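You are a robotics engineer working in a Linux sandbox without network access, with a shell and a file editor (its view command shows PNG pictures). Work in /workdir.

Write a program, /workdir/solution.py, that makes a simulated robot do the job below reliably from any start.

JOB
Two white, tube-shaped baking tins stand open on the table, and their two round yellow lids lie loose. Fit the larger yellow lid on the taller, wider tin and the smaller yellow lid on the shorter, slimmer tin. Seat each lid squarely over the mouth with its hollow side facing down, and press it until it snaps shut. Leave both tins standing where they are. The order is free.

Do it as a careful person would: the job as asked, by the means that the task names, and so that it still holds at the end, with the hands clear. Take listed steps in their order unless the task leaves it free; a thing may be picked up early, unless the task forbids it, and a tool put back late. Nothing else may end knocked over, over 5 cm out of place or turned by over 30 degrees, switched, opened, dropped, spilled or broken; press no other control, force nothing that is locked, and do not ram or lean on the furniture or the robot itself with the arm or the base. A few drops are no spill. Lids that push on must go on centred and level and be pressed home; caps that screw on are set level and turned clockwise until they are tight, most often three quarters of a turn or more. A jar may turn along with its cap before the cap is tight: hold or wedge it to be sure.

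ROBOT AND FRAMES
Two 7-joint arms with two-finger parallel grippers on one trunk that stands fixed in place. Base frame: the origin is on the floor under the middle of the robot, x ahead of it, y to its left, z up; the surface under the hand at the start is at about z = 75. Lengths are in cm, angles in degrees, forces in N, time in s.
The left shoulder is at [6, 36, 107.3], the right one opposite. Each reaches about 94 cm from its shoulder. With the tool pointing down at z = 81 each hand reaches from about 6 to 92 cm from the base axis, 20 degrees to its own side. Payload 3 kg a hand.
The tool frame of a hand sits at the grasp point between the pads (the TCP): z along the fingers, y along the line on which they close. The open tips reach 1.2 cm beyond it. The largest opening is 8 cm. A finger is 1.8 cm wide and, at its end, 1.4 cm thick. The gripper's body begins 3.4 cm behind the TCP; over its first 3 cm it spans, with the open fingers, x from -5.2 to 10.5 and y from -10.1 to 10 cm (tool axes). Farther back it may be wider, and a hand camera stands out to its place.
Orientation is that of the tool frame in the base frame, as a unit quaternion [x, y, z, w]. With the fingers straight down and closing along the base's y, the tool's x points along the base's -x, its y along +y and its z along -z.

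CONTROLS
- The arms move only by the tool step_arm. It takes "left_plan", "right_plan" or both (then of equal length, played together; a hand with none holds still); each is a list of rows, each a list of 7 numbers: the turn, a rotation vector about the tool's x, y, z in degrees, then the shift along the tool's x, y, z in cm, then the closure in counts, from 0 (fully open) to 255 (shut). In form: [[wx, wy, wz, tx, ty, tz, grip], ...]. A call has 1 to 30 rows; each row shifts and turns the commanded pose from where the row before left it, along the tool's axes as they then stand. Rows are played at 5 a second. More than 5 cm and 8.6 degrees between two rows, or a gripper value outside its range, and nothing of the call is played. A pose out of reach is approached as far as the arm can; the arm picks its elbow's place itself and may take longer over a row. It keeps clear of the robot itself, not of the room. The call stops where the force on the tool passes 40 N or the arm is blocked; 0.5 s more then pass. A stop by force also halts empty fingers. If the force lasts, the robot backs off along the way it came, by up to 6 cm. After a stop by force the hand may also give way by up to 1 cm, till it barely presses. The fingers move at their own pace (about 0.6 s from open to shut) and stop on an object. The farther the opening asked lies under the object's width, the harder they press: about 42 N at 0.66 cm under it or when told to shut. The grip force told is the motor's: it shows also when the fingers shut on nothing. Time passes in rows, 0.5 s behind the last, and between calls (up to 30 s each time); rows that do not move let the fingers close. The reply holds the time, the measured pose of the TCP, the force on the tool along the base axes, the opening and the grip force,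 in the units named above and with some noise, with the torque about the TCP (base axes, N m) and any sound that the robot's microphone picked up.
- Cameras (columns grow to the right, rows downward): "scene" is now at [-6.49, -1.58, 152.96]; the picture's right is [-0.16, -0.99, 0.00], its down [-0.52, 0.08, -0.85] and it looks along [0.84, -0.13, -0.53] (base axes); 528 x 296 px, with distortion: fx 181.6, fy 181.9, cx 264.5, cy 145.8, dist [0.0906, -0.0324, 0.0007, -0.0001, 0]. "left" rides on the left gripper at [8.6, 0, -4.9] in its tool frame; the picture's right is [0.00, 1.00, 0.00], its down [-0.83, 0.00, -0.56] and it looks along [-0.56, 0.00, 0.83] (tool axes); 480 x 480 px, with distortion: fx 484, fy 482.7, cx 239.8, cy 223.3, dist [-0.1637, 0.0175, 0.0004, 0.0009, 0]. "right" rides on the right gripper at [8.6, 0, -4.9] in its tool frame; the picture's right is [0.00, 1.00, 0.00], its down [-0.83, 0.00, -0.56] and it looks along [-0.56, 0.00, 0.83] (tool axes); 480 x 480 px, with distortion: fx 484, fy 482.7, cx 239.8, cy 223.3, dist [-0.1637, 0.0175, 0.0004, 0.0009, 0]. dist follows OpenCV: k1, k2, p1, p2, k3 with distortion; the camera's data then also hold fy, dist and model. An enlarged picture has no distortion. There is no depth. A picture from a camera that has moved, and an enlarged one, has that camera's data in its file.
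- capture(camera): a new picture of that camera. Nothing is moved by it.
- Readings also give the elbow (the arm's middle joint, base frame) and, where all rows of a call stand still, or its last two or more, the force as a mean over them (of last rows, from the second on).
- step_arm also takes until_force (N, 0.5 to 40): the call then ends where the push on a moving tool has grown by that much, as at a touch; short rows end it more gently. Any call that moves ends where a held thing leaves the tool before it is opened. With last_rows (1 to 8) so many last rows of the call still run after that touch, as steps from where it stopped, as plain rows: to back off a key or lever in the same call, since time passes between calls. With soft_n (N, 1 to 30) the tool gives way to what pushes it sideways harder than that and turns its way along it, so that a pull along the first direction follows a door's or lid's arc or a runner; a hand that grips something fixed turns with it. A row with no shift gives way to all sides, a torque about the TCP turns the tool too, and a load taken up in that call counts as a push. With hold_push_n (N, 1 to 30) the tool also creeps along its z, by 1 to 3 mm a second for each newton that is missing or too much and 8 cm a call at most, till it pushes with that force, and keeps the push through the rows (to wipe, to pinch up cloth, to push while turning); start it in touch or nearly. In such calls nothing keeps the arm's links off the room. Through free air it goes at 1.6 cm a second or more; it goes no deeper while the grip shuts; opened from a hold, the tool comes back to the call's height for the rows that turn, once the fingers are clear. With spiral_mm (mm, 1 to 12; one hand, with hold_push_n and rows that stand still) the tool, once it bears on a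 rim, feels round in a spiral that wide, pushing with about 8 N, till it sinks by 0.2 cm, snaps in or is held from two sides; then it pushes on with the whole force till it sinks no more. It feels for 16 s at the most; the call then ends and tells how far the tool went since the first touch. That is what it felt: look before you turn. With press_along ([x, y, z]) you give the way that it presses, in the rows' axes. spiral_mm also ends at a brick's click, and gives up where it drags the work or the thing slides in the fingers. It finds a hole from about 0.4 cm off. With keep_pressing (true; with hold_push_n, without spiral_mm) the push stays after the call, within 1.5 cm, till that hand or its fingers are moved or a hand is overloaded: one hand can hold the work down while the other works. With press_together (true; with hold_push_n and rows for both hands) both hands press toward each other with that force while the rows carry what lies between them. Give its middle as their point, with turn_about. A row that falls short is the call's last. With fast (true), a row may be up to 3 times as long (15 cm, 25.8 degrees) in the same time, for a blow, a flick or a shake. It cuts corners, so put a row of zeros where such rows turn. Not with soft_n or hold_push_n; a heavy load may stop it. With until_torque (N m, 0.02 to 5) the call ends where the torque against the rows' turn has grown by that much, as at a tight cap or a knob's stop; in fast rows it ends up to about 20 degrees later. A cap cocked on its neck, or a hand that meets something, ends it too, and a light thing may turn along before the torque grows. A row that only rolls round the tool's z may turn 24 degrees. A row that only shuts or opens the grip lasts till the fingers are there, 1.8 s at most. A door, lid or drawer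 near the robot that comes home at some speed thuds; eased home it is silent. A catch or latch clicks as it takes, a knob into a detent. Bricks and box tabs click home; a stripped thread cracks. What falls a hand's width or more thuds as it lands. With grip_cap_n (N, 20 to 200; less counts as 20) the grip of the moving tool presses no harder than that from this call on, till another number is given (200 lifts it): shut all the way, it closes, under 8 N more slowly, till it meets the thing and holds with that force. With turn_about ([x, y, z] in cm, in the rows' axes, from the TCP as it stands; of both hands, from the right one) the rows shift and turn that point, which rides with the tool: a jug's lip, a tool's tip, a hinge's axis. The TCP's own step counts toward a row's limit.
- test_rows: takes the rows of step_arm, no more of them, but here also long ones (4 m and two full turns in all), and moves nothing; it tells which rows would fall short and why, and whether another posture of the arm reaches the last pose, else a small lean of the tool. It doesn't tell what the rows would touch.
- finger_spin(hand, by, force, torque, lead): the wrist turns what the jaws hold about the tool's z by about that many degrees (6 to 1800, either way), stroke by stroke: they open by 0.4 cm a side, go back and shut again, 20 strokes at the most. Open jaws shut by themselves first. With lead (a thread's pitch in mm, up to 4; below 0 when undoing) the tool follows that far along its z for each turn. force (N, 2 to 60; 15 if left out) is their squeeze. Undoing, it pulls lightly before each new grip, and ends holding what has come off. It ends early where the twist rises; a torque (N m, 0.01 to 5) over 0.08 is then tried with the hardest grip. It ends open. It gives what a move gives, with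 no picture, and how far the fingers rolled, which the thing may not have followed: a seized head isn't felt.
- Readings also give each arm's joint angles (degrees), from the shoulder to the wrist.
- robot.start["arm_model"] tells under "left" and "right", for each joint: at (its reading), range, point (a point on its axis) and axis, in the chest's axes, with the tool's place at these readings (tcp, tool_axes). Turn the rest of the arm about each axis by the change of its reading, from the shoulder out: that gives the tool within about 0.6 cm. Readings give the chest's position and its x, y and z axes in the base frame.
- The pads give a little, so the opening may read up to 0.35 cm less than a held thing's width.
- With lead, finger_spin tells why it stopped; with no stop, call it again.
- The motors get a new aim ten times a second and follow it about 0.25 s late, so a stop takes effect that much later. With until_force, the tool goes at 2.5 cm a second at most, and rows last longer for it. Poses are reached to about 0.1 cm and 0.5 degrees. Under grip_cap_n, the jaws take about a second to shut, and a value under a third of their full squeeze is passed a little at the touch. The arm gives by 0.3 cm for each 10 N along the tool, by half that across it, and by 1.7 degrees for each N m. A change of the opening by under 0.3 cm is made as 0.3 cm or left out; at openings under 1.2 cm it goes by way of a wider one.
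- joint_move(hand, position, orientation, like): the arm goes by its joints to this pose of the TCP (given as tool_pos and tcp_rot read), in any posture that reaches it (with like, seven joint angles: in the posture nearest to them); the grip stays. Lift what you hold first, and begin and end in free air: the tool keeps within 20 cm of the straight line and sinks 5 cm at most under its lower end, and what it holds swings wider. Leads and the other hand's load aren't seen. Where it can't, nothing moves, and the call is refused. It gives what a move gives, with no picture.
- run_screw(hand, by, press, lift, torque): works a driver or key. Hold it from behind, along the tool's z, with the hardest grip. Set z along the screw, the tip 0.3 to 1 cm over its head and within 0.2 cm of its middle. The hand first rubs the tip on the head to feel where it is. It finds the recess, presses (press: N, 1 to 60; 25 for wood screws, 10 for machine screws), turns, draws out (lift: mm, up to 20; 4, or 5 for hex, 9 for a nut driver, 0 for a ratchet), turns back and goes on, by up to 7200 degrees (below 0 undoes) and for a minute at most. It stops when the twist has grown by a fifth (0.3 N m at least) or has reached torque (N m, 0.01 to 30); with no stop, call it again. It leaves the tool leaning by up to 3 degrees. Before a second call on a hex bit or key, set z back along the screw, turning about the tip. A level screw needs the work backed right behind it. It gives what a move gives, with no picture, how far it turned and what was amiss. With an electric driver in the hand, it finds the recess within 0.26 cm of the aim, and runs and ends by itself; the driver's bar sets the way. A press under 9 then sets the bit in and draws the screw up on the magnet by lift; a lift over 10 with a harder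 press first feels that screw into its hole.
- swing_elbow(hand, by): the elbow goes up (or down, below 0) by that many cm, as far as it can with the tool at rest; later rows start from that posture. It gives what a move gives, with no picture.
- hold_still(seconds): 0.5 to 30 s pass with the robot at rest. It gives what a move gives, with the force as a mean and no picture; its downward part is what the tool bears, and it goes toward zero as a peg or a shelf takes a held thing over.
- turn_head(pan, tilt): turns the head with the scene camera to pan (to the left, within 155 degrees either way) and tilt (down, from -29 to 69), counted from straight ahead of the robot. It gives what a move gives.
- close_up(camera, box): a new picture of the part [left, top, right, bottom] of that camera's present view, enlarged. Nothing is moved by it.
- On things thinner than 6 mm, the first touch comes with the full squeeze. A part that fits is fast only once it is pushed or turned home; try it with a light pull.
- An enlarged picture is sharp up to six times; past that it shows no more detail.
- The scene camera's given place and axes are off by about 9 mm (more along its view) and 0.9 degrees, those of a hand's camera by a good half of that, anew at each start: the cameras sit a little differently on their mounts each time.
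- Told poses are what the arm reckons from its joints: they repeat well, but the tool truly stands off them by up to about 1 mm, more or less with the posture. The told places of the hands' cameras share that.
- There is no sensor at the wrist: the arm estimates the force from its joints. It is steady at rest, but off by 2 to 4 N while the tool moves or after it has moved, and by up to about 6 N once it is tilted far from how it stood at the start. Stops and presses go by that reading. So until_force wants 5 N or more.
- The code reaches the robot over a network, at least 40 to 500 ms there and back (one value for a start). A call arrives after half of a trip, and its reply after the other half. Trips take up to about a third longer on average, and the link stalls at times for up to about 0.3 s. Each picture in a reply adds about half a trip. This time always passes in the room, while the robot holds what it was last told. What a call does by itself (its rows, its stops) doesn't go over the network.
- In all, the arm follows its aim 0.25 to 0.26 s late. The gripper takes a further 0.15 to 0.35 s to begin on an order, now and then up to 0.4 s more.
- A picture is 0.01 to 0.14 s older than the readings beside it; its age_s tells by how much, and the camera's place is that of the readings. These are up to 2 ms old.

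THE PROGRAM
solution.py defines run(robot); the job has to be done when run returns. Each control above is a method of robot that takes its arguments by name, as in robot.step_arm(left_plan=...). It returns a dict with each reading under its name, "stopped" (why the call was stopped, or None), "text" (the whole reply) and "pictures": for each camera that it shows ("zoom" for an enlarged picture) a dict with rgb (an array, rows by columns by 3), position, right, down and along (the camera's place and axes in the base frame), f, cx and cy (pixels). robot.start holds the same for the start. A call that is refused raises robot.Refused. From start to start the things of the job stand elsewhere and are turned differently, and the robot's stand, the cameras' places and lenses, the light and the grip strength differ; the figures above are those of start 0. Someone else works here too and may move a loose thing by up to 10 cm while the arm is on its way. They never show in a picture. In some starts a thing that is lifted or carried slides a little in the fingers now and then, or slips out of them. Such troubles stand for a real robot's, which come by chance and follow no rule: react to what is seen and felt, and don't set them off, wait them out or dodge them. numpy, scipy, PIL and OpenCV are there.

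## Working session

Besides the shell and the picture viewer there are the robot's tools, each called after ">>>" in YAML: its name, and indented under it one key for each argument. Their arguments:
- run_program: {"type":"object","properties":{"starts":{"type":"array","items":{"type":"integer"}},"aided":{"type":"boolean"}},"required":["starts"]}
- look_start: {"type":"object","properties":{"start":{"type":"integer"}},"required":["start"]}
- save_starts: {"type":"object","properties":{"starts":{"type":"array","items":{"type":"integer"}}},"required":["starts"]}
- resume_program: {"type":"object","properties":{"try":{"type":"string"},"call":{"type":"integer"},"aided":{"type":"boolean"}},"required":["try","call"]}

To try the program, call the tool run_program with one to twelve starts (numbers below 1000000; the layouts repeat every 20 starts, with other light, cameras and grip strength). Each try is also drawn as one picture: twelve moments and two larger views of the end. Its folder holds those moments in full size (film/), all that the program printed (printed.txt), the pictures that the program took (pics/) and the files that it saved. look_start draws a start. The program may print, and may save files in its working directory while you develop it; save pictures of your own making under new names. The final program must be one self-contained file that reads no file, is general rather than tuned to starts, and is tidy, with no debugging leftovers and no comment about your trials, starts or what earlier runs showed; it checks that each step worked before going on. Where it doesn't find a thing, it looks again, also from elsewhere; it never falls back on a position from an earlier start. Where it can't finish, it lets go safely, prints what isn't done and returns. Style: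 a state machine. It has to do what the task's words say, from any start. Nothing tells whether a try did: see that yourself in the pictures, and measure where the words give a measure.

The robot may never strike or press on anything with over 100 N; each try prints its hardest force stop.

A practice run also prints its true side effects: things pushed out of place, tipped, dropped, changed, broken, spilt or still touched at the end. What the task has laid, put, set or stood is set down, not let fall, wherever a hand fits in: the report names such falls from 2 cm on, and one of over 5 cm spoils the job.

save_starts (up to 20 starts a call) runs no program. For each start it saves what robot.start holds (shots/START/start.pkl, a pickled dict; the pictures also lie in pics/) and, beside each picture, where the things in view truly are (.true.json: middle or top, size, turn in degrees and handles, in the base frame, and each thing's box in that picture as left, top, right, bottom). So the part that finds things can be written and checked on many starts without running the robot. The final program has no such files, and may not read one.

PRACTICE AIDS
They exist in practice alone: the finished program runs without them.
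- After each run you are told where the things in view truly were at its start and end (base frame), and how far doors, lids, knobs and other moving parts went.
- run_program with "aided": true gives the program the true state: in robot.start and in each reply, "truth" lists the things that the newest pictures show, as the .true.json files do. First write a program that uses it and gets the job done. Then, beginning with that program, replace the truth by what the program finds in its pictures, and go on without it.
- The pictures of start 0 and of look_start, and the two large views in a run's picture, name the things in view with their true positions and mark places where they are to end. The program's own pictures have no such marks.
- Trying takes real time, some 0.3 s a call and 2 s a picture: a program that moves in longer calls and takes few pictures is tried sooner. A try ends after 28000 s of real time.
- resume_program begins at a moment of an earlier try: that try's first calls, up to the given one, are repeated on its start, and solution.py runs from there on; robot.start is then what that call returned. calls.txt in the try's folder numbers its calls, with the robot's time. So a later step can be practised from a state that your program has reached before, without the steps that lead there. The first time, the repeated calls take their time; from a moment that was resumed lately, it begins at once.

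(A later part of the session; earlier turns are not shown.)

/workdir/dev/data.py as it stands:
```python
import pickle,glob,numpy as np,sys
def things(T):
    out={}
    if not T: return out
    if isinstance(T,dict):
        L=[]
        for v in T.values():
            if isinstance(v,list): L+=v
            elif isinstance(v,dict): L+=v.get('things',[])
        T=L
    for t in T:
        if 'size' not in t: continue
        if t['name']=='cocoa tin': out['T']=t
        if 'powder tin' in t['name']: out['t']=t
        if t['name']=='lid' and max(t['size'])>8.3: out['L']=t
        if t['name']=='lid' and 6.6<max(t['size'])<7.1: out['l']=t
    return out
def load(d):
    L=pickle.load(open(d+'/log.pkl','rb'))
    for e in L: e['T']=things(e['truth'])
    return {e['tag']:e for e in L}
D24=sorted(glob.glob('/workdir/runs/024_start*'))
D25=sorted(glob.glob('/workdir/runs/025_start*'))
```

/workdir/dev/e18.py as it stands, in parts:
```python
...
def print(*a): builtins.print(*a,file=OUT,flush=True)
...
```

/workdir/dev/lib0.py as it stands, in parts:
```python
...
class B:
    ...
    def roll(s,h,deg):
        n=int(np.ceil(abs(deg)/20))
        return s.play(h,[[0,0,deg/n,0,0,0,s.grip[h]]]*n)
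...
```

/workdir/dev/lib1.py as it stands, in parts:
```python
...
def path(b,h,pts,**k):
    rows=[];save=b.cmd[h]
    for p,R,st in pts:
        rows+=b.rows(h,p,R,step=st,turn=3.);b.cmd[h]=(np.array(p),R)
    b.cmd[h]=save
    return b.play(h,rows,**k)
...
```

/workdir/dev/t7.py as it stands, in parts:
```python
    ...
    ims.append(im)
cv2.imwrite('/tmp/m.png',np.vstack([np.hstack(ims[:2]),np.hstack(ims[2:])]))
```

```bash
cd /workdir; cat > src/a_base.py <<'E'
"""Fit the two yellow lids on their tins and press them home.

The job is a state machine (class Job). Lengths are in cm, angles in degrees, places in the base frame.
A lid's pose is [x, y, z, lean about x, lean about y] of its middle.
"""
from collections import Counter, namedtuple
from dataclasses import dataclass
from enum import Enum, auto

import cv2
import numpy as np
from scipy.ndimage import gaussian_filter1d
from scipy.spatial.transform import Rotation

UP = np.array([0.0, 0.0, 1.0])
TABLE = 75.0
LID_HEIGHT = 1.8


@dataclass(frozen=True)
class Kind:
    """The measures of one tin and its lid."""
    name: str
    height: float       # of the tin
    radius: float       # of the tin's neck, outside
    mouth: float        # of the tin's neck, inside
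    skirt: float        # radius of the lid as a camera sees it
    lid: float          # radius of the lid as a finger meets it

    @property
    def rim(self):
        return TABLE + self.height


LARGE = Kind("large", 12.6, 3.9, 3.763, 4.01, 4.3)
SMALL = Kind("small", 10.0, 3.0, 2.911, 3.157, 3.4)


# ---------------------------------------------------------------- geometry

def heading(yaw):
    return np.array([np.cos(np.radians(yaw)), np.sin(np.radians(yaw)), 0.0])


def yaw_of(vector):
    return np.degrees(np.arctan2(vector[1], vector[0]))


def at_height(point, z):
    return np.array([point[0], point[1], z])


def apart(a, b):
    """The distance between two places, seen from above."""
    return np.hypot(a[0] - b[0], a[1] - b[1])


def circle(centre, radius, count):
    return centre + radius * heading_table(count)


def heading_table(count):
    angles = np.arange(count) * 2 * np.pi / count
    return np.column_stack([np.cos(angles), np.sin(angles), np.zeros(count)])


def posed(points, pose):
    return Rotation.from_rotvec([pose[3], pose[4], 0], degrees=True).apply(points) + pose[:3]


def axis_of(pose):
    return posed(UP, pose) - pose[:3]


def lean_of(pose):
    return np.hypot(pose[3], pose[4])


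def pose_from(centre, axis):
    hinge = np.cross(UP, axis)
    sine = np.linalg.norm(hinge)
    return np.r_[centre, hinge[:2] / max(sine, 1e-9) * np.degrees(np.arctan2(sine, axis[2]))]


def solve(residual, prior, spread, tolerance, start=None):
    """Least squares about a prior guess; residuals far beyond the tolerance count for little."""
    prior, spread = np.asarray(prior, float), np.asarray(spread, float)
    unit = np.eye(len(prior))
    u = np.zeros(len(prior)) if start is None else (start - prior) / spread
    for _ in range(12):
        r = residual(prior + u * spread)
        slope = np.column_stack([(residual(prior + (u + 1e-3 * e) * spread) - r) / 1e-3 for e in unit])
        weighted = slope.T / (1 + (r / tolerance) ** 2) / (2 * tolerance) ** 2
        step = np.linalg.solve(weighted @ slope + unit, weighted @ r + u)
        u -= step
        if np.abs(step * spread).max() < 2e-3:
            break
    return prior + u * spread, residual(prior + u * spread)


E
cat > src/b_vision.py <<'E'
# ---------------------------------------------------------------- seeing

class View:
    """A picture with its camera. The mount is the camera's shift and turn off its told place."""

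    def __init__(self, picture, mount=(0.0,) * 6):
        self.rgb = picture["rgb"].astype(np.float32)
        self.told = np.array(picture["position"]), np.array([picture[k] for k in ("right", "down", "along")])
        self.lens = np.array([[picture["f"], 0, picture["cx"]],
                              [0, picture.get("fy", picture["f"]), picture["cy"]], [0, 0, 1.0]])
        self.distortion = np.array(picture.get("dist", np.zeros(5)), float)
        self.position, self.axes = self.placed(np.array(mount))

    def placed(self, mount):
        position, axes = self.told
        return position + mount[:3] @ axes, Rotation.from_rotvec(mount[3:6], degrees=True).as_matrix().T @ axes

    def ideal(self, points):
        """Places in the picture of a lens of unit length without distortion."""
        local = (points - self.position) @ self.axes.T
        return local[..., :2] / np.maximum(local[..., 2:], 1e-3)

    def project(self, points):
        x, y = np.moveaxis(self.ideal(points), -1, 0)
        k1, k2, p1, p2, k3 = self.distortion
        r2 = np.minimum(x * x + y * y, 2.0)
        gain = 1 + r2 * (k1 + r2 * (k2 + r2 * k3))
        bent = np.stack([x * gain + 2 * p1 * x * y + p2 * (r2 + 2 * x * x),
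                         y * gain + p1 * (r2 + 2 * y * y) + 2 * p2 * x * y], -1)
        return bent * np.diag(self.lens)[:2] + self.lens[:2, 2]

    def rays(self, pixels):
        """The lines of sight through pixels, in the camera's axes."""
        ideal = cv2.undistortPointsIter(np.array(pixels, float).reshape(-1, 1, 2), self.lens, self.distortion,
                                        None, None, (cv2.TERM_CRITERIA_COUNT, 20, 0))[:, 0]
        return np.column_stack([ideal, np.ones(len(ideal))])

    def shows(self, pixels, margin=3):
        size = np.array(self.rgb.shape[1::-1])
        return ((pixels >= margin) & (pixels <= size - 1 - margin)).all(-1)

    def depth(self, point):
        return max((point - self.position) @ self.axes[2], 1.0)

    def scale(self, point):
        """Pixels per cm at a point."""
        return self.lens[0, 0] / self.depth(point)

    def yellowness(self):
        """From 0 for all that is no more yellow than the table's wood to 1 for a lid."""
        red, green, blue = np.moveaxis(cv2.GaussianBlur(self.rgb, (0, 0), 0.7), -1, 0)
        chroma = (green - blue) / (green + blue + 30)
        wood = chroma[(red > green) & (green > blue) & (chroma < 0.36)]
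        return np.clip((chroma - np.float32(np.median(wood) if wood.size else 0.2) - 0.02) / 0.2, 0, 1)


def on_plane(position, axes, rays, z):
    directions = rays @ axes
    return position + directions * ((z - position[2]) / np.minimum(directions[:, 2], -1e-3))[:, None]


def sample(channel, pixels):
    grid = pixels.reshape(len(pixels), -1, 2).astype(np.float32)
    values = cv2.remap(channel, grid, None, cv2.INTER_LINEAR, borderMode=cv2.BORDER_REPLICATE)
    return values.reshape(pixels.shape[:-1] + channel.shape[2:])


def trace_edges(channel, contour, reach, outermost=False):
    """Where a channel falls most steeply, going outward across a closed contour of pixels.

    Gives the pixels of those edges, the contour's normals and the steepness.
    """
    tangents = np.roll(contour, -1, 0) - np.roll(contour, 1, 0)
    tangents /= np.linalg.norm(tangents, axis=1)[:, None] + 1e-9
    normals = tangents[:, ::-1] * [1, -1]
    normals *= np.sign(((contour - contour.mean(0)) * normals).sum())
    reach = max(reach, 2.5)
    steps = np.arange(-np.ceil(reach) - 2, np.ceil(reach) + 2.1, 0.5)
    lines = contour[:, None] + steps[:, None] * normals[:, None]
    profiles = np.mean([sample(channel, lines + k * tangents[:, None]) for k in range(-2, 3)], axis=0)
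    if outermost:
        profiles = np.maximum.accumulate(profiles[:, ::-1], axis=1)[:, ::-1]
    fall = -gaussian_filter1d(profiles, 1.7, order=1, axis=1)
    best = (fall * np.exp(-0.2 * (steps / reach) ** 2) * (np.abs(steps) <= reach)).argmax(1).clip(1, len(steps) - 2)
    before, peak, after = (fall[np.arange(len(best)), best + k] for k in (-1, 0, 1))
    offset = steps[best] + 0.5 * np.clip(0.5 * (before - after) / np.minimum(before - 2 * peak + after, -1e-9), -1, 1)
    return contour + offset[:, None] * normals, normals, peak


def mouth_scores(view, centre, radius, span, step, clear=None):
    """For level places about a centre: how much a dark disc of this radius stands out there (1 at best)."""
    border = int((radius + 1) / step)
    xs, ys = (np.arange(-int(s / step) - border, int(s / step) + border + 1) * step for s in span)
    places = centre + np.stack(np.broadcast_arrays(xs[:, None], ys[None, :], 0.0), -1)
    pixels = view.project(places)
    light = cv2.GaussianBlur(sample(np.log(view.rgb.mean(2) + 15), pixels), (0, 0), 0.8)
    seen = view.shows(pixels) if clear is None else view.shows(pixels) & (sample(clear, pixels) > 0.5)

    def shifted(image, offset):
        i, j = border + np.rint(offset[:2] / step).astype(int)
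        return image[i:i + len(xs) - 2 * border, j:j + len(ys) - 2 * border]

    total, count = 0.0, 0
    for direction in heading_table(32):
        outer, inner = direction * (radius + 0.1 + step), direction * (radius - 0.15 - 2 * step)
        both = shifted(seen, outer) & shifted(seen, inner)
        total = total + both * np.clip(2 * (shifted(light, outer) - shifted(light, inner)), -1, 1)
        count = count + both
    return shifted(places, np.zeros(2)), total / np.maximum(count, 32 if clear is None else 12)


def label_score(view, kind, centre):
    """How much a tin standing here would have a white side under a darker mouth (1 at best)."""
    facing = yaw_of(view.position - centre)
    side = np.array([[at_height(centre + kind.radius * heading(facing + turn), z)
                      for z in np.linspace(TABLE + 1.5, kind.rim - 3, 8)] for turn in range(-45, 46, 9)])
    pixels = view.project(side)
    colours = sample(view.rgb, pixels)[view.shows(pixels)]
    if len(colours) < 10:
        return 0.0
    inside = sample(view.rgb, view.project(circle(centre, 0.6 * kind.mouth, 16))[None])[0]
    white = (np.ptp(colours, axis=1) < 0.3 * colours.max(1)) & (colours.mean(1) > 1.5 * np.median(inside.mean(1)))
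    return white.mean()


def find_tins(view, kind, centre, span):
    """The places of open tins of a kind within a span (x, y) about a centre, each with a score."""
    places, scores = mouth_scores(view, at_height(centre, kind.rim), kind.mouth, span, 0.25)
    peaks = (scores == cv2.dilate(scores, np.ones((17, 17)))) & (scores > 0.45)
    return [(score * min(1.0, 0.3 + label_score(view, kind, place)), place)
            for score, place in zip(scores[peaks], places[peaks])]


Mouth = namedtuple("Mouth", "centre view rays")


def fit_mouth(view, kind, guess, span, scales=(1.0,), clear=None):
    """The inner edge of a tin's rim near a guess, or None. Only pixels that are marked clear are used."""
    trials = [(mouth_scores(view, guess, kind.mouth * s, (span, span), 0.1, clear), s) for s in scales]
    (places, scores), scale = max(trials, key=lambda trial: trial[0][1].max())
    if scores.max() < 0.45:
        return None
    shape = np.r_[places.reshape(-1, 3)[scores.argmax(), :2], kind.mouth * scale]
    darkness = -np.log(view.rgb[:, :, 2] + 15)
    for reach in (0.3, 0.15, 0.1):
        centre = at_height(shape, guess[2])
        contour = view.project(circle(centre, shape[2], 90))
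        edges, _, steepness = trace_edges(darkness, contour, reach * view.scale(centre))
        seen = view.shows(contour)
        if clear is not None:
            seen &= sample(clear, contour[None])[0] > 0.5
        if seen.sum() < 20:
            return None
        rays = view.rays(edges[seen & (steepness >= 0.3 * np.median(steepness[seen]))])
        points = on_plane(view.position, view.axes, rays, guess[2])[:, :2]
        shape, errors = solve(lambda s: np.linalg.norm(points - s[:2], axis=1) - s[2],
                              np.r_[shape[:2], kind.mouth * scale], [1, 1, 0.1 if len(scales) > 1 else 0.02], reach / 4)
    good = np.abs(errors) < 0.07
    return Mouth(at_height(shape, guess[2]), view, rays[good]) if good.sum() > 0.6 * seen.sum() else None


def calibrate(mouths, kind):
    """A hand camera's mount and a tin's place from several views of its mouth, with the worst view's misfit."""
    def errors(x):
        return [np.linalg.norm(on_plane(*m.view.placed(x[:6]), m.rays, x[8])[:, :2] - x[6:8], axis=1) - kind.mouth
                for m in mouths]

    x = prior = np.r_[np.zeros(6), mouths[0].centre[:2], kind.rim]
    for tolerance in (0.3, 0.025):
        x, _ = solve(lambda x: np.concatenate(errors(x)), prior, [0.3, 0.3, 0.55, 0.33, 0.33, 0.33, 5, 5, 0.04],
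                     tolerance, x)
    return x[:6], at_height(x[6:8], kind.rim), max(np.median(np.abs(e)) for e in errors(x))


def lid_points(kind):
    """Points on a lid's bead and rounded shoulder, about its middle."""
    shoulder = [(kind.skirt - 0.2 + 0.2 * np.cos(a), LID_HEIGHT - 0.2 + 0.2 * np.sin(a)) for a in (0, 0.5, 1.0, 1.5)]
    return np.vstack([circle((z - LID_HEIGHT / 2) * UP, r, 96) for r, z in [(kind.skirt + 0.075, 0.07)] + shoulder])


def outline(view, points, pose, count=90):
    """Evenly spaced points of a lid that form its outline in a view, in the lid's own frame."""
    ideal = view.ideal(posed(points, pose))
    hull = cv2.convexHull(ideal.astype(np.float32), returnPoints=False)[:, 0]
    hull = np.r_[hull, hull[0]]
    way = np.r_[0, np.cumsum(np.linalg.norm(np.diff(ideal[hull], axis=0), axis=1))]
    marks = np.linspace(0, way[-1], count, endpoint=False)
    return np.column_stack([np.interp(marks, way, coordinate) for coordinate in points[hull].T])


Lid = namedtuple("Lid", "pose support")


def fit_lid(view, yellow, kind, prior, spread, start=None, reaches=(0.4, 0.2, 0.1)):
    """A lid's pose from the edges of its outline; the support is the share of the outline that they bear out."""
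    points = lid_points(kind)
    pose = prior if start is None else start
    for reach in reaches:
        model = outline(view, points, pose)
        contour, scale = view.project(posed(model, pose)), view.scale(pose[:3])
        edges, normals, steepness = trace_edges(yellow, contour, reach * scale, outermost=True)
        seen = view.shows(contour)
        use = seen & (steepness > 0.03)
        if use.sum() < 12:
            return Lid(pose, 0.0)
        model, edges, normals = model[use], edges[use], normals[use]
        pose, errors = solve(lambda p: ((view.project(posed(model, p)) - edges) * normals).sum(1) / scale,
                             prior, spread, max(reach / 3, 0.4 / scale), pose)
    return Lid(pose, (np.abs(errors) < max(0.07, 1.0 / scale)).sum() / max(seen.sum(), 30))


def yellow_patches(view, yellow):
    """The border pixels of each patch that is as yellow as a lid, the largest first."""
    mask = cv2.morphologyEx((yellow > 0.55).astype(np.uint8), cv2.MORPH_CLOSE, np.ones((3, 3)))
    borders = [c[:, 0] for c in cv2.findContours(mask, cv2.RETR_EXTERNAL, cv2.CHAIN_APPROX_NONE)[0]]
    borders.sort(key=lambda border: -cv2.contourArea(cv2.convexHull(border)))
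    return [border for border in borders[:6] if cv2.contourArea(cv2.convexHull(border)) > 80]


def fit_patch(view, yellow, kind, border, prior, spread):
    """A lid's pose from how far a yellow patch extends each way, refined on the edges."""
    ways = heading_table(24)[:, :2]
    extents = view.rays(border)[:, :2] @ ways.T
    whole = view.shows(border[extents.argmax(0)], 2)
    points, depth, pose = lid_points(kind), view.depth(prior[:3]), prior
    for tolerance in (0.4, 0.12):
        pose, _ = solve(lambda p: ((view.ideal(posed(points, p)) @ ways.T).max(0) - extents.max(0))[whole] * depth,
                        prior, spread, tolerance, pose)
    return fit_lid(view, yellow, kind, prior, spread, pose)


def find_lids(view, kind, heights, slack):
    """The lids of a kind in a view whose middle lies within some slack of one of the heights."""
    yellow, found = view.yellowness(), []
    for border in yellow_patches(view, yellow):
        middle, half_width = cv2.minEnclosingCircle(border.astype(np.float32))
        for z in heights:
            centre = on_plane(view.position, view.axes, view.rays([middle]), z)[0]
            if 0.6 < half_width / view.scale(centre) / kind.skirt < 1.6:
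                lid = fit_patch(view, yellow, kind, border, np.r_[centre, 0, 0], [3, 3, slack / 2, 12, 12])
                if lid.support > 0.5 and abs(lid.pose[2] - z) < slack:
                    found.append(lid)
    return sorted(found, key=lambda lid: -lid.support)


E
cat > dev/u1.py <<'E'
import sys,time;sys.path.insert(0,'/workdir/dev')
from data import *
exec(open('/workdir/src/a_base.py').read()+open('/workdir/src/b_vision.py').read())
np.set_printoptions(precision=2,suppress=True,linewidth=170)
KD={'T':LARGE,'t':SMALL,'L':LARGE,'l':SMALL}
E
cat > dev/u2.py <<'E'
from u1 import *
for d in D24:
    L=load(d);T={}
    for e in list(L.values())[::-1]: T.update(e['T'])
    v=View(L['scenez']['pic']);t0=time.time()
    for k in 'Tt':
        c=sorted(find_tins(v,KD[k],np.array([70,0,0]),(35,65)),key=lambda a:-a[0])
        print(d[-2:],k,' | '.join('%.2f %s'%(s,(p-T[k]['centre'])[:2].round(1)) for s,p in c[:3]),end='   ')
        lk='L' if k=='T' else 'l'
        f=find_lids(v,KD[k],[75.9],2.5)
        print('LID',' | '.join('%.2f %s'%(l.support,(l.pose-np.r_[T[lk]['centre'],0,0]).round(1)) for l in f) if lk in T else len(f),'%.1fs'%(time.time()-t0))
E
cd dev; python3 u2.py
```

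```text
61 T 0.90 [0.7 0.8] | 0.37 [ -6.5 -31.9] | 0.22 [18.  23.1]   LID 0.80 [ 1.4  1.2 -0.4  4.4  0. ] | 0.57 [ -0.7 -26.6  -0.6  -0.5  12.9] 0.1s
61 t 0.95 [0.1 0.8] | 0.75 [42.9 33.8] | 0.66 [ 7.1 32.8]   LID 1.00 [ 0.8  0.7 -0.1  1.6 -2.3] | 0.56 [  1.3  29.3   1.8   2.  -18.1] 0.1s
62 T 0.89 [0.2 0.2] | 0.48 [37.4 45. ] | 0.46 [ -3.3 -37. ]   LID 0.87 [ 0.6  0.7 -0.9  2.9  0.3] | 0.51 [ -1.4 -26.9  -0.3   7.2  10. ] 0.1s
62 t 0.93 [ 0.2 -0.1] | 0.75 [ 2.5 38. ] | 0.19 [13.7 56.7]   LID 0.88 [ 0.9  0.3 -0.9 -2.1 -0.8] | 0.62 [  0.3  28.7   1.1   3.7 -19.7] 0.1s
63 T 0.97 [-2.3 -0.5] | 0.52 [-11.8  27.4] | 0.48 [14.5 55. ]   LID 0.54 [ -3.4 -27.9  -0.6   2.1  11.9] | 0.52 [-1.9 -0.4 -0.2  4.5 -6.9] 0.1s
63 t 0.98 [-2.4 -0.6] | 0.61 [ 8.1 38.1] | 0.60 [25.1 44.6]   LID 0.90 [-2.3 -0.5  0.2  1.2 -2. ] 0.1s
64 T 0.92 [-0.8 -0.9] | 0.75 [26.2  2.8] | 0.42 [27.  23.1]   LID 0.96 [-0.4 -1.3 -0.1 -0.5 -2.2] 0.1s
64 t 0.96 [-0.2 -1. ] | 0.81 [31.8 48.3] | 0.67 [46.  43.3]   LID 0.86 [  0.3  -1.2  -0.9 -14.6   4.2] 0.1s
65 T 1.00 [ 1.8 -0.2] | 0.58 [-14.5  19.6] | 0.43 [-11.5  20.8]   LID 0.63 [ 2.6 -0.  -0.7  2.3 -1.5] 0.1s
65 t 0.91 [1.9 0.1] | 0.61 [12.1 53.9] | 0.52 [30.6 35.9]   LID 0.67 [ 2.5 -0.2 -0.6  2.1  0. ] 0.1s
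67 T 0.95 [-2.2  1.5] | 0.56 [ 9.2 26. ] | 0.53 [ 5.5 25. ]   LID 0.56 [ -2.9 -25.9  -0.4   4.5  12.3] | 0.52 [-1.8  1.1 -0.2  1.9 -9.1] 0.1s
67 t 0.97 [-1.1  2. ] | 0.70 [ 6.4 60. ] | 0.66 [32.7 40. ]   LID 0.93 [-0.5  1.1 -1.2 -2.3 -0.3] 0.1s
70 T 0.90 [1.  1.2] | 0.50 [  8. -20.] | 0.46 [33.7 50.7]   LID 0.76 [ 1.8  1.8 -0.7  2.8 -1.1] 0.1s
70 t 1.00 [1.2 1.5] | 1.00 [1.2 1.8] | 0.69 [-7.8 22.2]   LID 0.81 [ 1.7  1.2 -0.7 -0.   0.6] | 0.60 [  1.6  29.7   1.2  13.5 -18.1] 0.1s
73 T 0.82 [1.5 1.4] | 0.50 [ -4.2 -70.6] | 0.37 [ 2.  -3.6]   LID 0.89 [ 1.1  0.9  0.2  5.7 -1.6] | 0.61 [  0.2 -27.3  -0.7   0.5  10.1] 0.1s
73 t 0.97 [ 1.5 -1. ] | 0.75 [36.8 48.3] | 0.50 [ 8.5 74.3]   LID 1.00 [ 0.9  0.1  0.5 -0.3 -5.2] | 0.54 [  1.5  29.2   1.7   1.5 -23.6] 0.1s
74 T 0.87 [-1.1 -0.2] | 0.62 [ -4.6 -10. ] | 0.47 [-7.6 17. ]   LID 0.69 [-0.2  0.1 -0.7  2.  -1.1] | 0.56 [ -2.4 -27.2  -0.4   3.3  13.4] 0.1s
74 t 1.00 [-1.2 -0.6] | 1.00 [-1.2 -0.3] | 1.00 [-1.2 -0.1]   LID 0.87 [-0.2 -0.1 -0.9 -0.6  0.6] | 0.51 [ -0.4  28.2   1.3  14.4 -15.9] 0.1s
77 T 1.00 [1.2 1.4] | 1.00 [1.2 1.7] | 1.00 [1.5 1.4]   LID 0.71 [ 1.7  2.1 -0.5  2.8 -1.4] | 0.51 [  0.2 -25.6   0.   17.6   5.7] 0.1s
77 t 0.93 [1.7 1.9] | 0.72 [-15.3  29.2] | 0.62 [31.7 34.4]   LID 0.71 [ 1.8  1.6 -0.2  1.8 -1. ] | 0.56 [  1.8  30.1   1.2  11.4 -18.5] 0.2s
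78 T 0.91 [-0.9  0.6] | 0.48 [  8.4 -32.2] | 0.21 [48.6 -4.9]   LID 0.89 [ 0.7  0.7 -1.1  2.7 -0.8] | 0.52 [ -2.  -26.9  -0.3   9.   13.2] 0.1s
78 t 0.99 [-1.4  0.2] | 0.72 [-11.2  33. ] | 0.66 [26.1 35.2]   LID 0.86 [ 0.6  0.2 -1.5 -1.6  1.5] 0.1s
79 T 0.95 [-2.9  0. ] | 0.57 [-16.9  28. ] | 0.53 [-21.4  27. ]   LID 0.54 [-0.8 -0.6 -0.5 -2.1 -7.2] | 0.52 [ -2.6 -27.4  -0.4   5.4  13.4] 0.1s
79 t 0.88 [-1.8  0.3] | 0.64 [ 0.7 54. ] | 0.61 [36.4 -1.2]   LID 0.92 [ 0.1 -0.4 -1.6 -0.7 -0.1] 0.2s
```

```bash
cd /workdir/dev; cat > u3.py <<'E'
from u1 import *
rows=[]
for s in (63,67,79,65,74,77):
    L=load(f'/workdir/runs/024_start{s}');T={}
    for e in list(L.values())[::-1]: T.update(e['T'])
    col=[]
    for tag,w in (('scenez',32),('scenez0',64)):
        v=View(L[tag]['pic']);u=v.project(np.array(T['L']['centre']));y=v.yellowness()
        for im in (v.rgb[:,:,::-1],np.repeat(y[:,:,None]*255,3,2)):
            col.append(cv2.resize(cv2.getRectSubPix(np.ascontiguousarray(im,np.float32),(2*w,2*w),tuple(u)),(220,220),interpolation=cv2.INTER_NEAREST))
    rows.append(np.vstack(col))
cv2.imwrite('/tmp/m.png',np.hstack(rows))
E
python3 u3.py
```

```text
[ WARN:0@0.341] global loadsave.cpp:1063 imwrite_ Unsupported depth image for selected encoder is fallbacked to CV_8U.
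```

View /tmp/m.png

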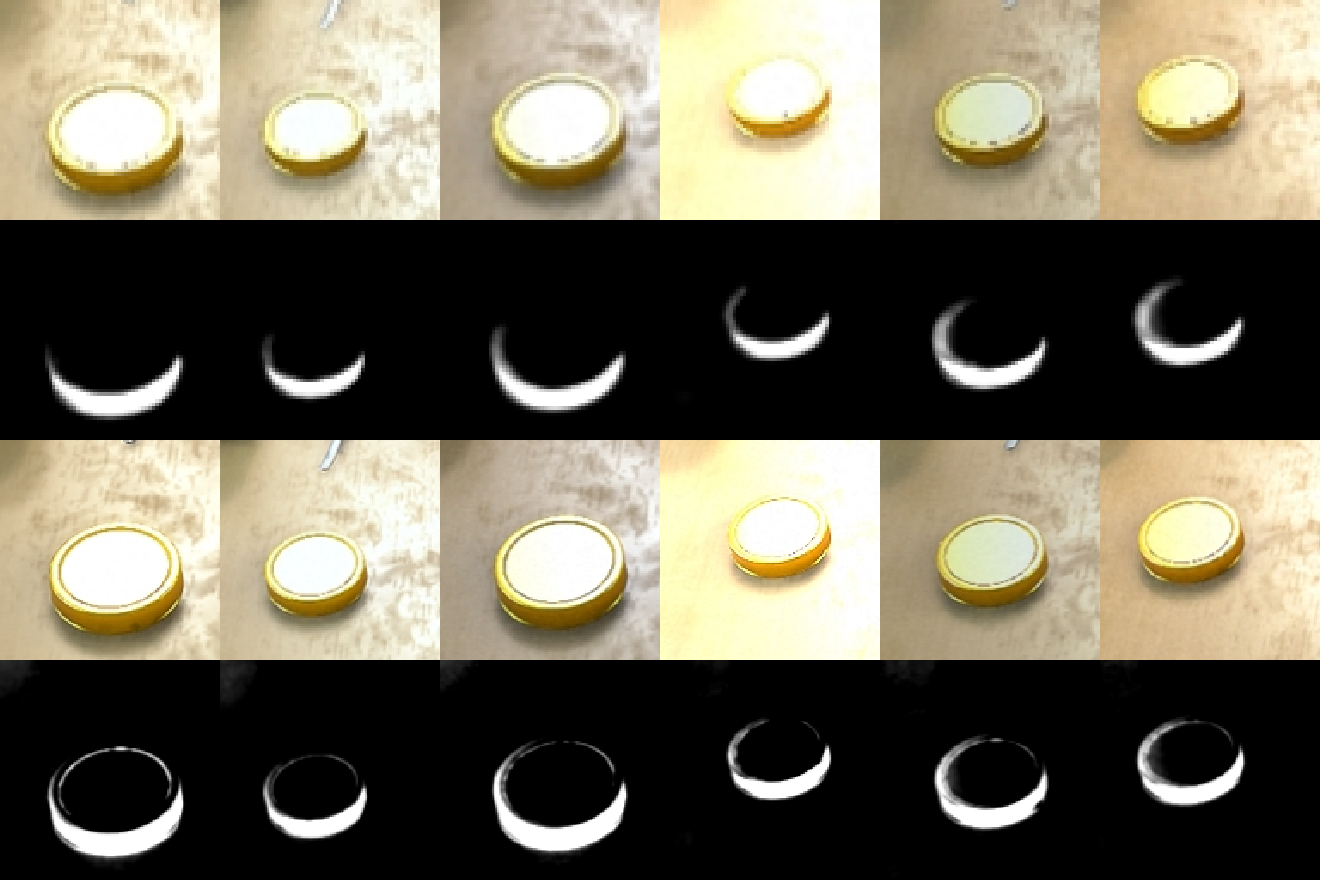

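```bash
cd /workdir; python3 - <<'E'
s=open('src/b_vision.py').read()
i=s.index('def find_lids(')
s=s[:i]+'''def find_lids(view, kind, slack):
    """The lids of a kind in a view, the surest first. The slack is how far off their height may seem.

    Each yellow patch is taken for what explains it best: either lid, on the table or on a tin, level or leaning.
    """
    yellow, found = view.yellowness(), []
    for border in yellow_patches(view, yellow):
        middle, half_width = cv2.minEnclosingCircle(border.astype(np.float32))
        readings = []
        for which, z in product((LARGE, SMALL), (TABLE + LID_HEIGHT / 2, LARGE.rim, SMALL.rim)):
            centre = on_plane(view.position, view.axes, view.rays([middle]), z)[0]
            if 0.6 < half_width / view.scale(centre) / which.skirt < 1.5:
                for lean, doubt in ((0.5, 0.0), (12.0, 0.12)):
                    lid = fit_patch(view, yellow, which, border, np.r_[centre, 0, 0], [3, 3, slack / 3, lean, lean])
                    if abs(lid.pose[2] - z) < slack and plausible(lid.pose):
                        readings.append((lid.support - doubt, which, lid))
        if readings:
            _, which, lid = max(readings, key=lambda reading: reading[0])
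            if which is kind and lid.support > 0.35:
                found.append(lid)
    return sorted(found, key=lambda lid: -lid.support)


'''
s=s.replace("def find_lids(view, kind, slack):","def find_lids(view, kind, tins, slack):").replace("product((LARGE, SMALL), (TABLE + LID_HEIGHT / 2, LARGE.rim, SMALL.rim))","product((LARGE, SMALL), [None, *tins])")
s=s.replace("for which, z in product","for which, tin in product").replace("""            centre = on_plane(view.position, view.axes, view.rays([middle]), z)[0]
            if 0.6""","""            z = TABLE + LID_HEIGHT / 2 if tin is None else tin[2]
            centre = on_plane(view.position, view.axes, view.rays([middle]), z)[0]
            if tin is not None and apart(centre, tin) > 6:
                continue
            if 0.6""").replace(" and plausible(lid.pose)","")
s=s.replace("1.5 * np.median(inside.mean(1))","1.8 * np.median(inside.mean(1))")
s=s.replace("""    peaks = (scores == cv2.dilate(scores, np.ones((17, 17)))) & (scores > 0.45)
    return [(score * min(1.0, 0.3 + label_score(view, kind, place)), place)
            for score, place in zip(scores[peaks], places[peaks])]""","""    scores = cv2.GaussianBlur(scores, (0, 0), 1.0)
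    peaks = (scores == cv2.dilate(scores, np.ones((17, 17)))) & (scores > 0.45)
    return [(score * min(1.0, 0.3 + label_score(view, kind, place)), place)
            for score, place in zip(scores[peaks], places[peaks])]""")
open('src/b_vision.py','w').write(s)
s=open('src/a_base.py').read()
s=s.replace("from enum import Enum, auto\n","from enum import Enum, auto\nfrom itertools import product\n")
open('src/a_base.py','w').write(s)
E
cat > dev/u2.py <<'E'
from u1 import *
for d in D24:
    L=load(d);T={}
    for e in list(L.values())[::-1]: T.update(e['T'])
    v=View(L['scenez']['pic']);t0=time.time();tins=[np.r_[T[k]['centre'][:2],KD[k].rim] for k in 'Tt' if k in T]
    for k in 'Tt':
        c=sorted(find_tins(v,KD[k],np.array([70,0,0]),(35,65)),key=lambda a:-a[0])
        print(d[-2:],k,' | '.join('%.2f %s'%(s,(p-T[k]['centre'])[:2].round(0)) for s,p in c[:3]),end='   ')
        lk='L' if k=='T' else 'l'
        f=find_lids(v,KD[k],tins,2.5)
        print('LID',' | '.join('%.2f %s'%(l.support,(l.pose-np.r_[T[lk]['centre'],0,0]).round(1)) for l in f) if lk in T else len(f),'%.1fs'%(time.time()-t0))
E
cd dev; python3 u2.py
```

```text
61 T 0.83 [1. 1.] | 0.32 [ -6. -32.] | 0.18 [18. 23.]   LID 0.79 [ 0.9  1.   0.3  0.2 -0.1] 0.2s
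61 t 0.87 [0. 1.] | 0.60 [ 7. 33.] | 0.38 [43. 34.]   LID 0.98 [ 0.4  0.7  0.3  0.  -0.1] 0.3s
62 T 0.83 [-0.  0.] | 0.46 [37. 45.] | 0.41 [ -4. -37.]   LID 0.88 [ 0.1  0.6 -0.4  0.2 -0. ] 0.1s
62 t 0.88 [0. 0.] | 0.70 [ 2. 38.] | 0.18 [14. 57.]   LID 0.86 [ 0.5  0.3 -0.5 -0.1 -0. ] 0.3s
63 T 0.89 [-2. -1.] | 0.46 [-12.  28.] | 0.46 [14. 55.]   LID 0.53 [-2.  -0.5 -0.3  0.1 -0. ] 0.2s
63 t 0.90 [-2. -0.] | 0.57 [ 8. 38.] | 0.41 [-2. 65.]   LID 0.89 [-2.5 -0.5  0.5  0.  -0.2] 0.3s
64 T 0.86 [-1. -1.] | 0.54 [26.  3.] | 0.25 [27. 23.]   LID 0.96 [-0.7 -1.4  0.3  0.  -0.2] 0.2s
64 t 0.90 [ 0. -1.] | 0.63 [46. 43.] | 0.52 [20. 38.]   LID 0.89 [  0.   -1.2  -0.6 -14.8   4.8] 0.3s
65 T 0.92 [ 2. -0.] | 0.51 [-15.  20.] | 0.36 [-26. -33.]   LID 0.64 [ 1.9 -0.3 -0.1  0.1 -0.1] 0.2s
65 t 0.81 [ 2. -0.] | 0.58 [12. 54.] | 0.47 [30. 36.]   LID 0.67 [ 2.4 -0.2 -0.5  0.   0. ] 0.3s
67 T 0.88 [-2.  1.] | 0.47 [ 4. 25.] | 0.46 [ 0. 24.]   LID 0.56 [-2.   1.1 -0.3  0.  -0.1] 0.2s
67 t 0.91 [-1.  2.] | 0.63 [ 6. 60.] | 0.53 [ 3. 38.]   LID 0.93 [-0.9  1.2 -0.8 -0.   0. ] 0.3s
70 T 0.86 [1. 1.] | 0.37 [  8. -20.] | 0.20 [36.  2.]   LID 0.73 [ 0.9  1.4  0.2  0.1 -0.2] 0.2s
70 t 0.97 [1. 2.] | 0.66 [-8. 22.] | 0.18 [ 1. 45.]   LID 0.81 [ 1.6  1.2 -0.7  0.   0.1] 0.3s
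73 T 0.68 [2. 1.] | 0.42 [ -4. -71.] | 0.30 [ 2. -4.]   LID 0.90 [ 0.3  0.6  1.1  0.2 -0.2] 0.1s
73 t 0.86 [ 2. -1.] | 0.29 [ 36. 102.] | 0.28 [37. 48.]   LID 0.96 [ 0.2  0.2  1.3 -0.  -0.3] 0.3s
74 T 0.81 [-1. -0.] | 0.59 [ -5. -10.] | 0.39 [-8. 17.]   LID 0.69 [-0.7 -0.1 -0.2  0.1 -0.1] 0.2s
74 t 0.98 [-1. -0.] | 0.58 [ 1. 12.] | 0.34 [-4. 28.]   LID 0.87 [-0.3 -0.1 -0.8 -0.   0.1] 0.3s
77 T 0.97 [1. 1.] | 0.33 [ 13. -25.] | 0.21 [44.  6.]   LID 0.71 [ 1.   1.8  0.3  0.1 -0.2] 0.2s
77 t 0.87 [2. 2.] | 0.67 [-15.  29.] | 0.26 [32. 34.]   LID 0.72 [ 1.7  1.6 -0.1  0.  -0. ] 0.3s
78 T 0.85 [-1.  0.] | 0.36 [  8. -32.] | 0.17 [49. -5.]   LID 0.87 [ 0.1  0.4 -0.3  0.1 -0.1] 0.2s
78 t 0.96 [-1.  0.] | 0.67 [-11.  33.] | 0.34 [36. -0.]   LID 0.84 [ 0.5  0.2 -1.3 -0.   0.1] 0.3s
79 T 0.88 [-3. -0.] | 0.52 [-17.  28.] | 0.51 [-21.  27.]   LID 0.50 [-1.1 -0.7 -0.4 -0.  -0.1] 0.2s
79 t 0.82 [-2.  1.] | 0.60 [ 1. 54.] | 0.56 [18. 27.]   LID 0.92 [-0.2 -0.4 -1.3 -0.   0.1] 0.3s
```

```bash
cd /workdir; cat runs/0*/out.txt runs/0*/printed.txt 2>/dev/null | grep -o -E "(stopped in row[^']{0,170}|heard[^'\]]{0,80})" | sed -E 's/[0-9.]+/N/g' | sort | uniq -c | sort -rn | head -20; grep -h touch runs/025_*/out.txt; grep -h press runs/024_*/out.txt | cut -c1-60 | head -8
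```

```text
     25 heard:
     17 stopped in row N (right hand): the held thing left the tool;
      9 stopped in row N (right hand): the force on the tool changed by as much as was asked; the commanded pose now l
      9 stopped in row N (left hand): the held thing left the tool; the commanded pose is now the measured one
      8 stopped in row N (right hand): the force on the tool changed by as much as was asked; the commanded pose now 
      5 stopped in row N (right hand): the force on the tool changed by as much as was asked; the [
      5 stopped in row N (left hand): the force on the tool changed by as much as was asked; the commanded pose now li
      3 stopped in row N (right hand): the held thing left the tool; the commanded pose is now the measured one
      3 stopped in row N (right hand): the arm was blocked; the commanded pose is now the measured one
      3 stopped in row N (left hand): the held thing left the tool; the commanded pose is now the measured one []
      3 stopped in row N (left hand): the held thing left the tool; the commanded pose is now the measured one [
      3 stopped in row N (left hand): the force on the tool changed by as much as was asked; the commanded pose now l
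      2 stopped in row N (right hand): the held thing left the tool; the commanded pose is now the measured one [
      1 stopped in row N (right hand): the force on the tool passed its limit at N N (the readings are from after the stop); the commanded pose is now the measured one []
      1 stopped in row N (right hand): the force on the tool passed its limit at N N (the readin []
      1 stopped in row N (right hand): the arm was blocked (hand on something outside); the commanded pose is now the 
      1 stopped in row N (left hand): the held thing left the tool; the commanded pose is now the measured one ["left joints allow a turn about the tool
      1 stopped in row N (left hand): the force on the tool changed by as much as was asked; the  [
touch 78.00 ez -0.02 push -0.15 rest -0.33 ahead 1.51 1.73 7.77 20.7 5.7
touch 78.07 ez -0.06 push -0.13 rest -0.33 ahead 1.44 1.55 7.87 15.6 9.3
touch 78.03 ez -0.03 push -0.16 rest -0.32 ahead 1.49 1.50 7.86 21.0 2.7
touch 78.02 ez -0.04 push -0.19 rest -0.29 ahead 1.49 1.70 7.8 19.3 3.5
touch 77.97 ez -0.02 push -0.23 rest -0.31 ahead 1.43 1.42 7.87 21.1 2.4
touch 78.05 ez -0.03 push -0.15 rest -0.33 ahead 1.53 1.73 7.78 20.4 2.0
 press tilt 0 [ 0.04  0.01 -0.11] [-8.7, 3.5, 25.1]  ['heard
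 press tilt 0 [ 0.1   0.14 -0.12] [-7.1, 3.1, 26.6]  ['heard
 press tilt 6 [ 0.03 -0.   -0.09] [-6.4, -2.9, 23.0]  ['hear
 press tilt 0 [ 0.04 -0.04 -0.05] [-8.7, -0.8, 26.0]  ['hear
 press tilt 0 [ 0.08  0.   -0.09] [-6.9, 4.3, 27.5]  ['heard
 press tilt 0 [ 0.11  0.03 -0.04] [0.1, 0.3, 2.5] stopped in
 press tilt 22 [-0.04 -0.02 -1.6 ] [0.8, 0.2, 0.1]  []
 press tilt 0 [ 0.16 -0.02 -0.06] [0.6, 0.3, 4.6] stopped in
```

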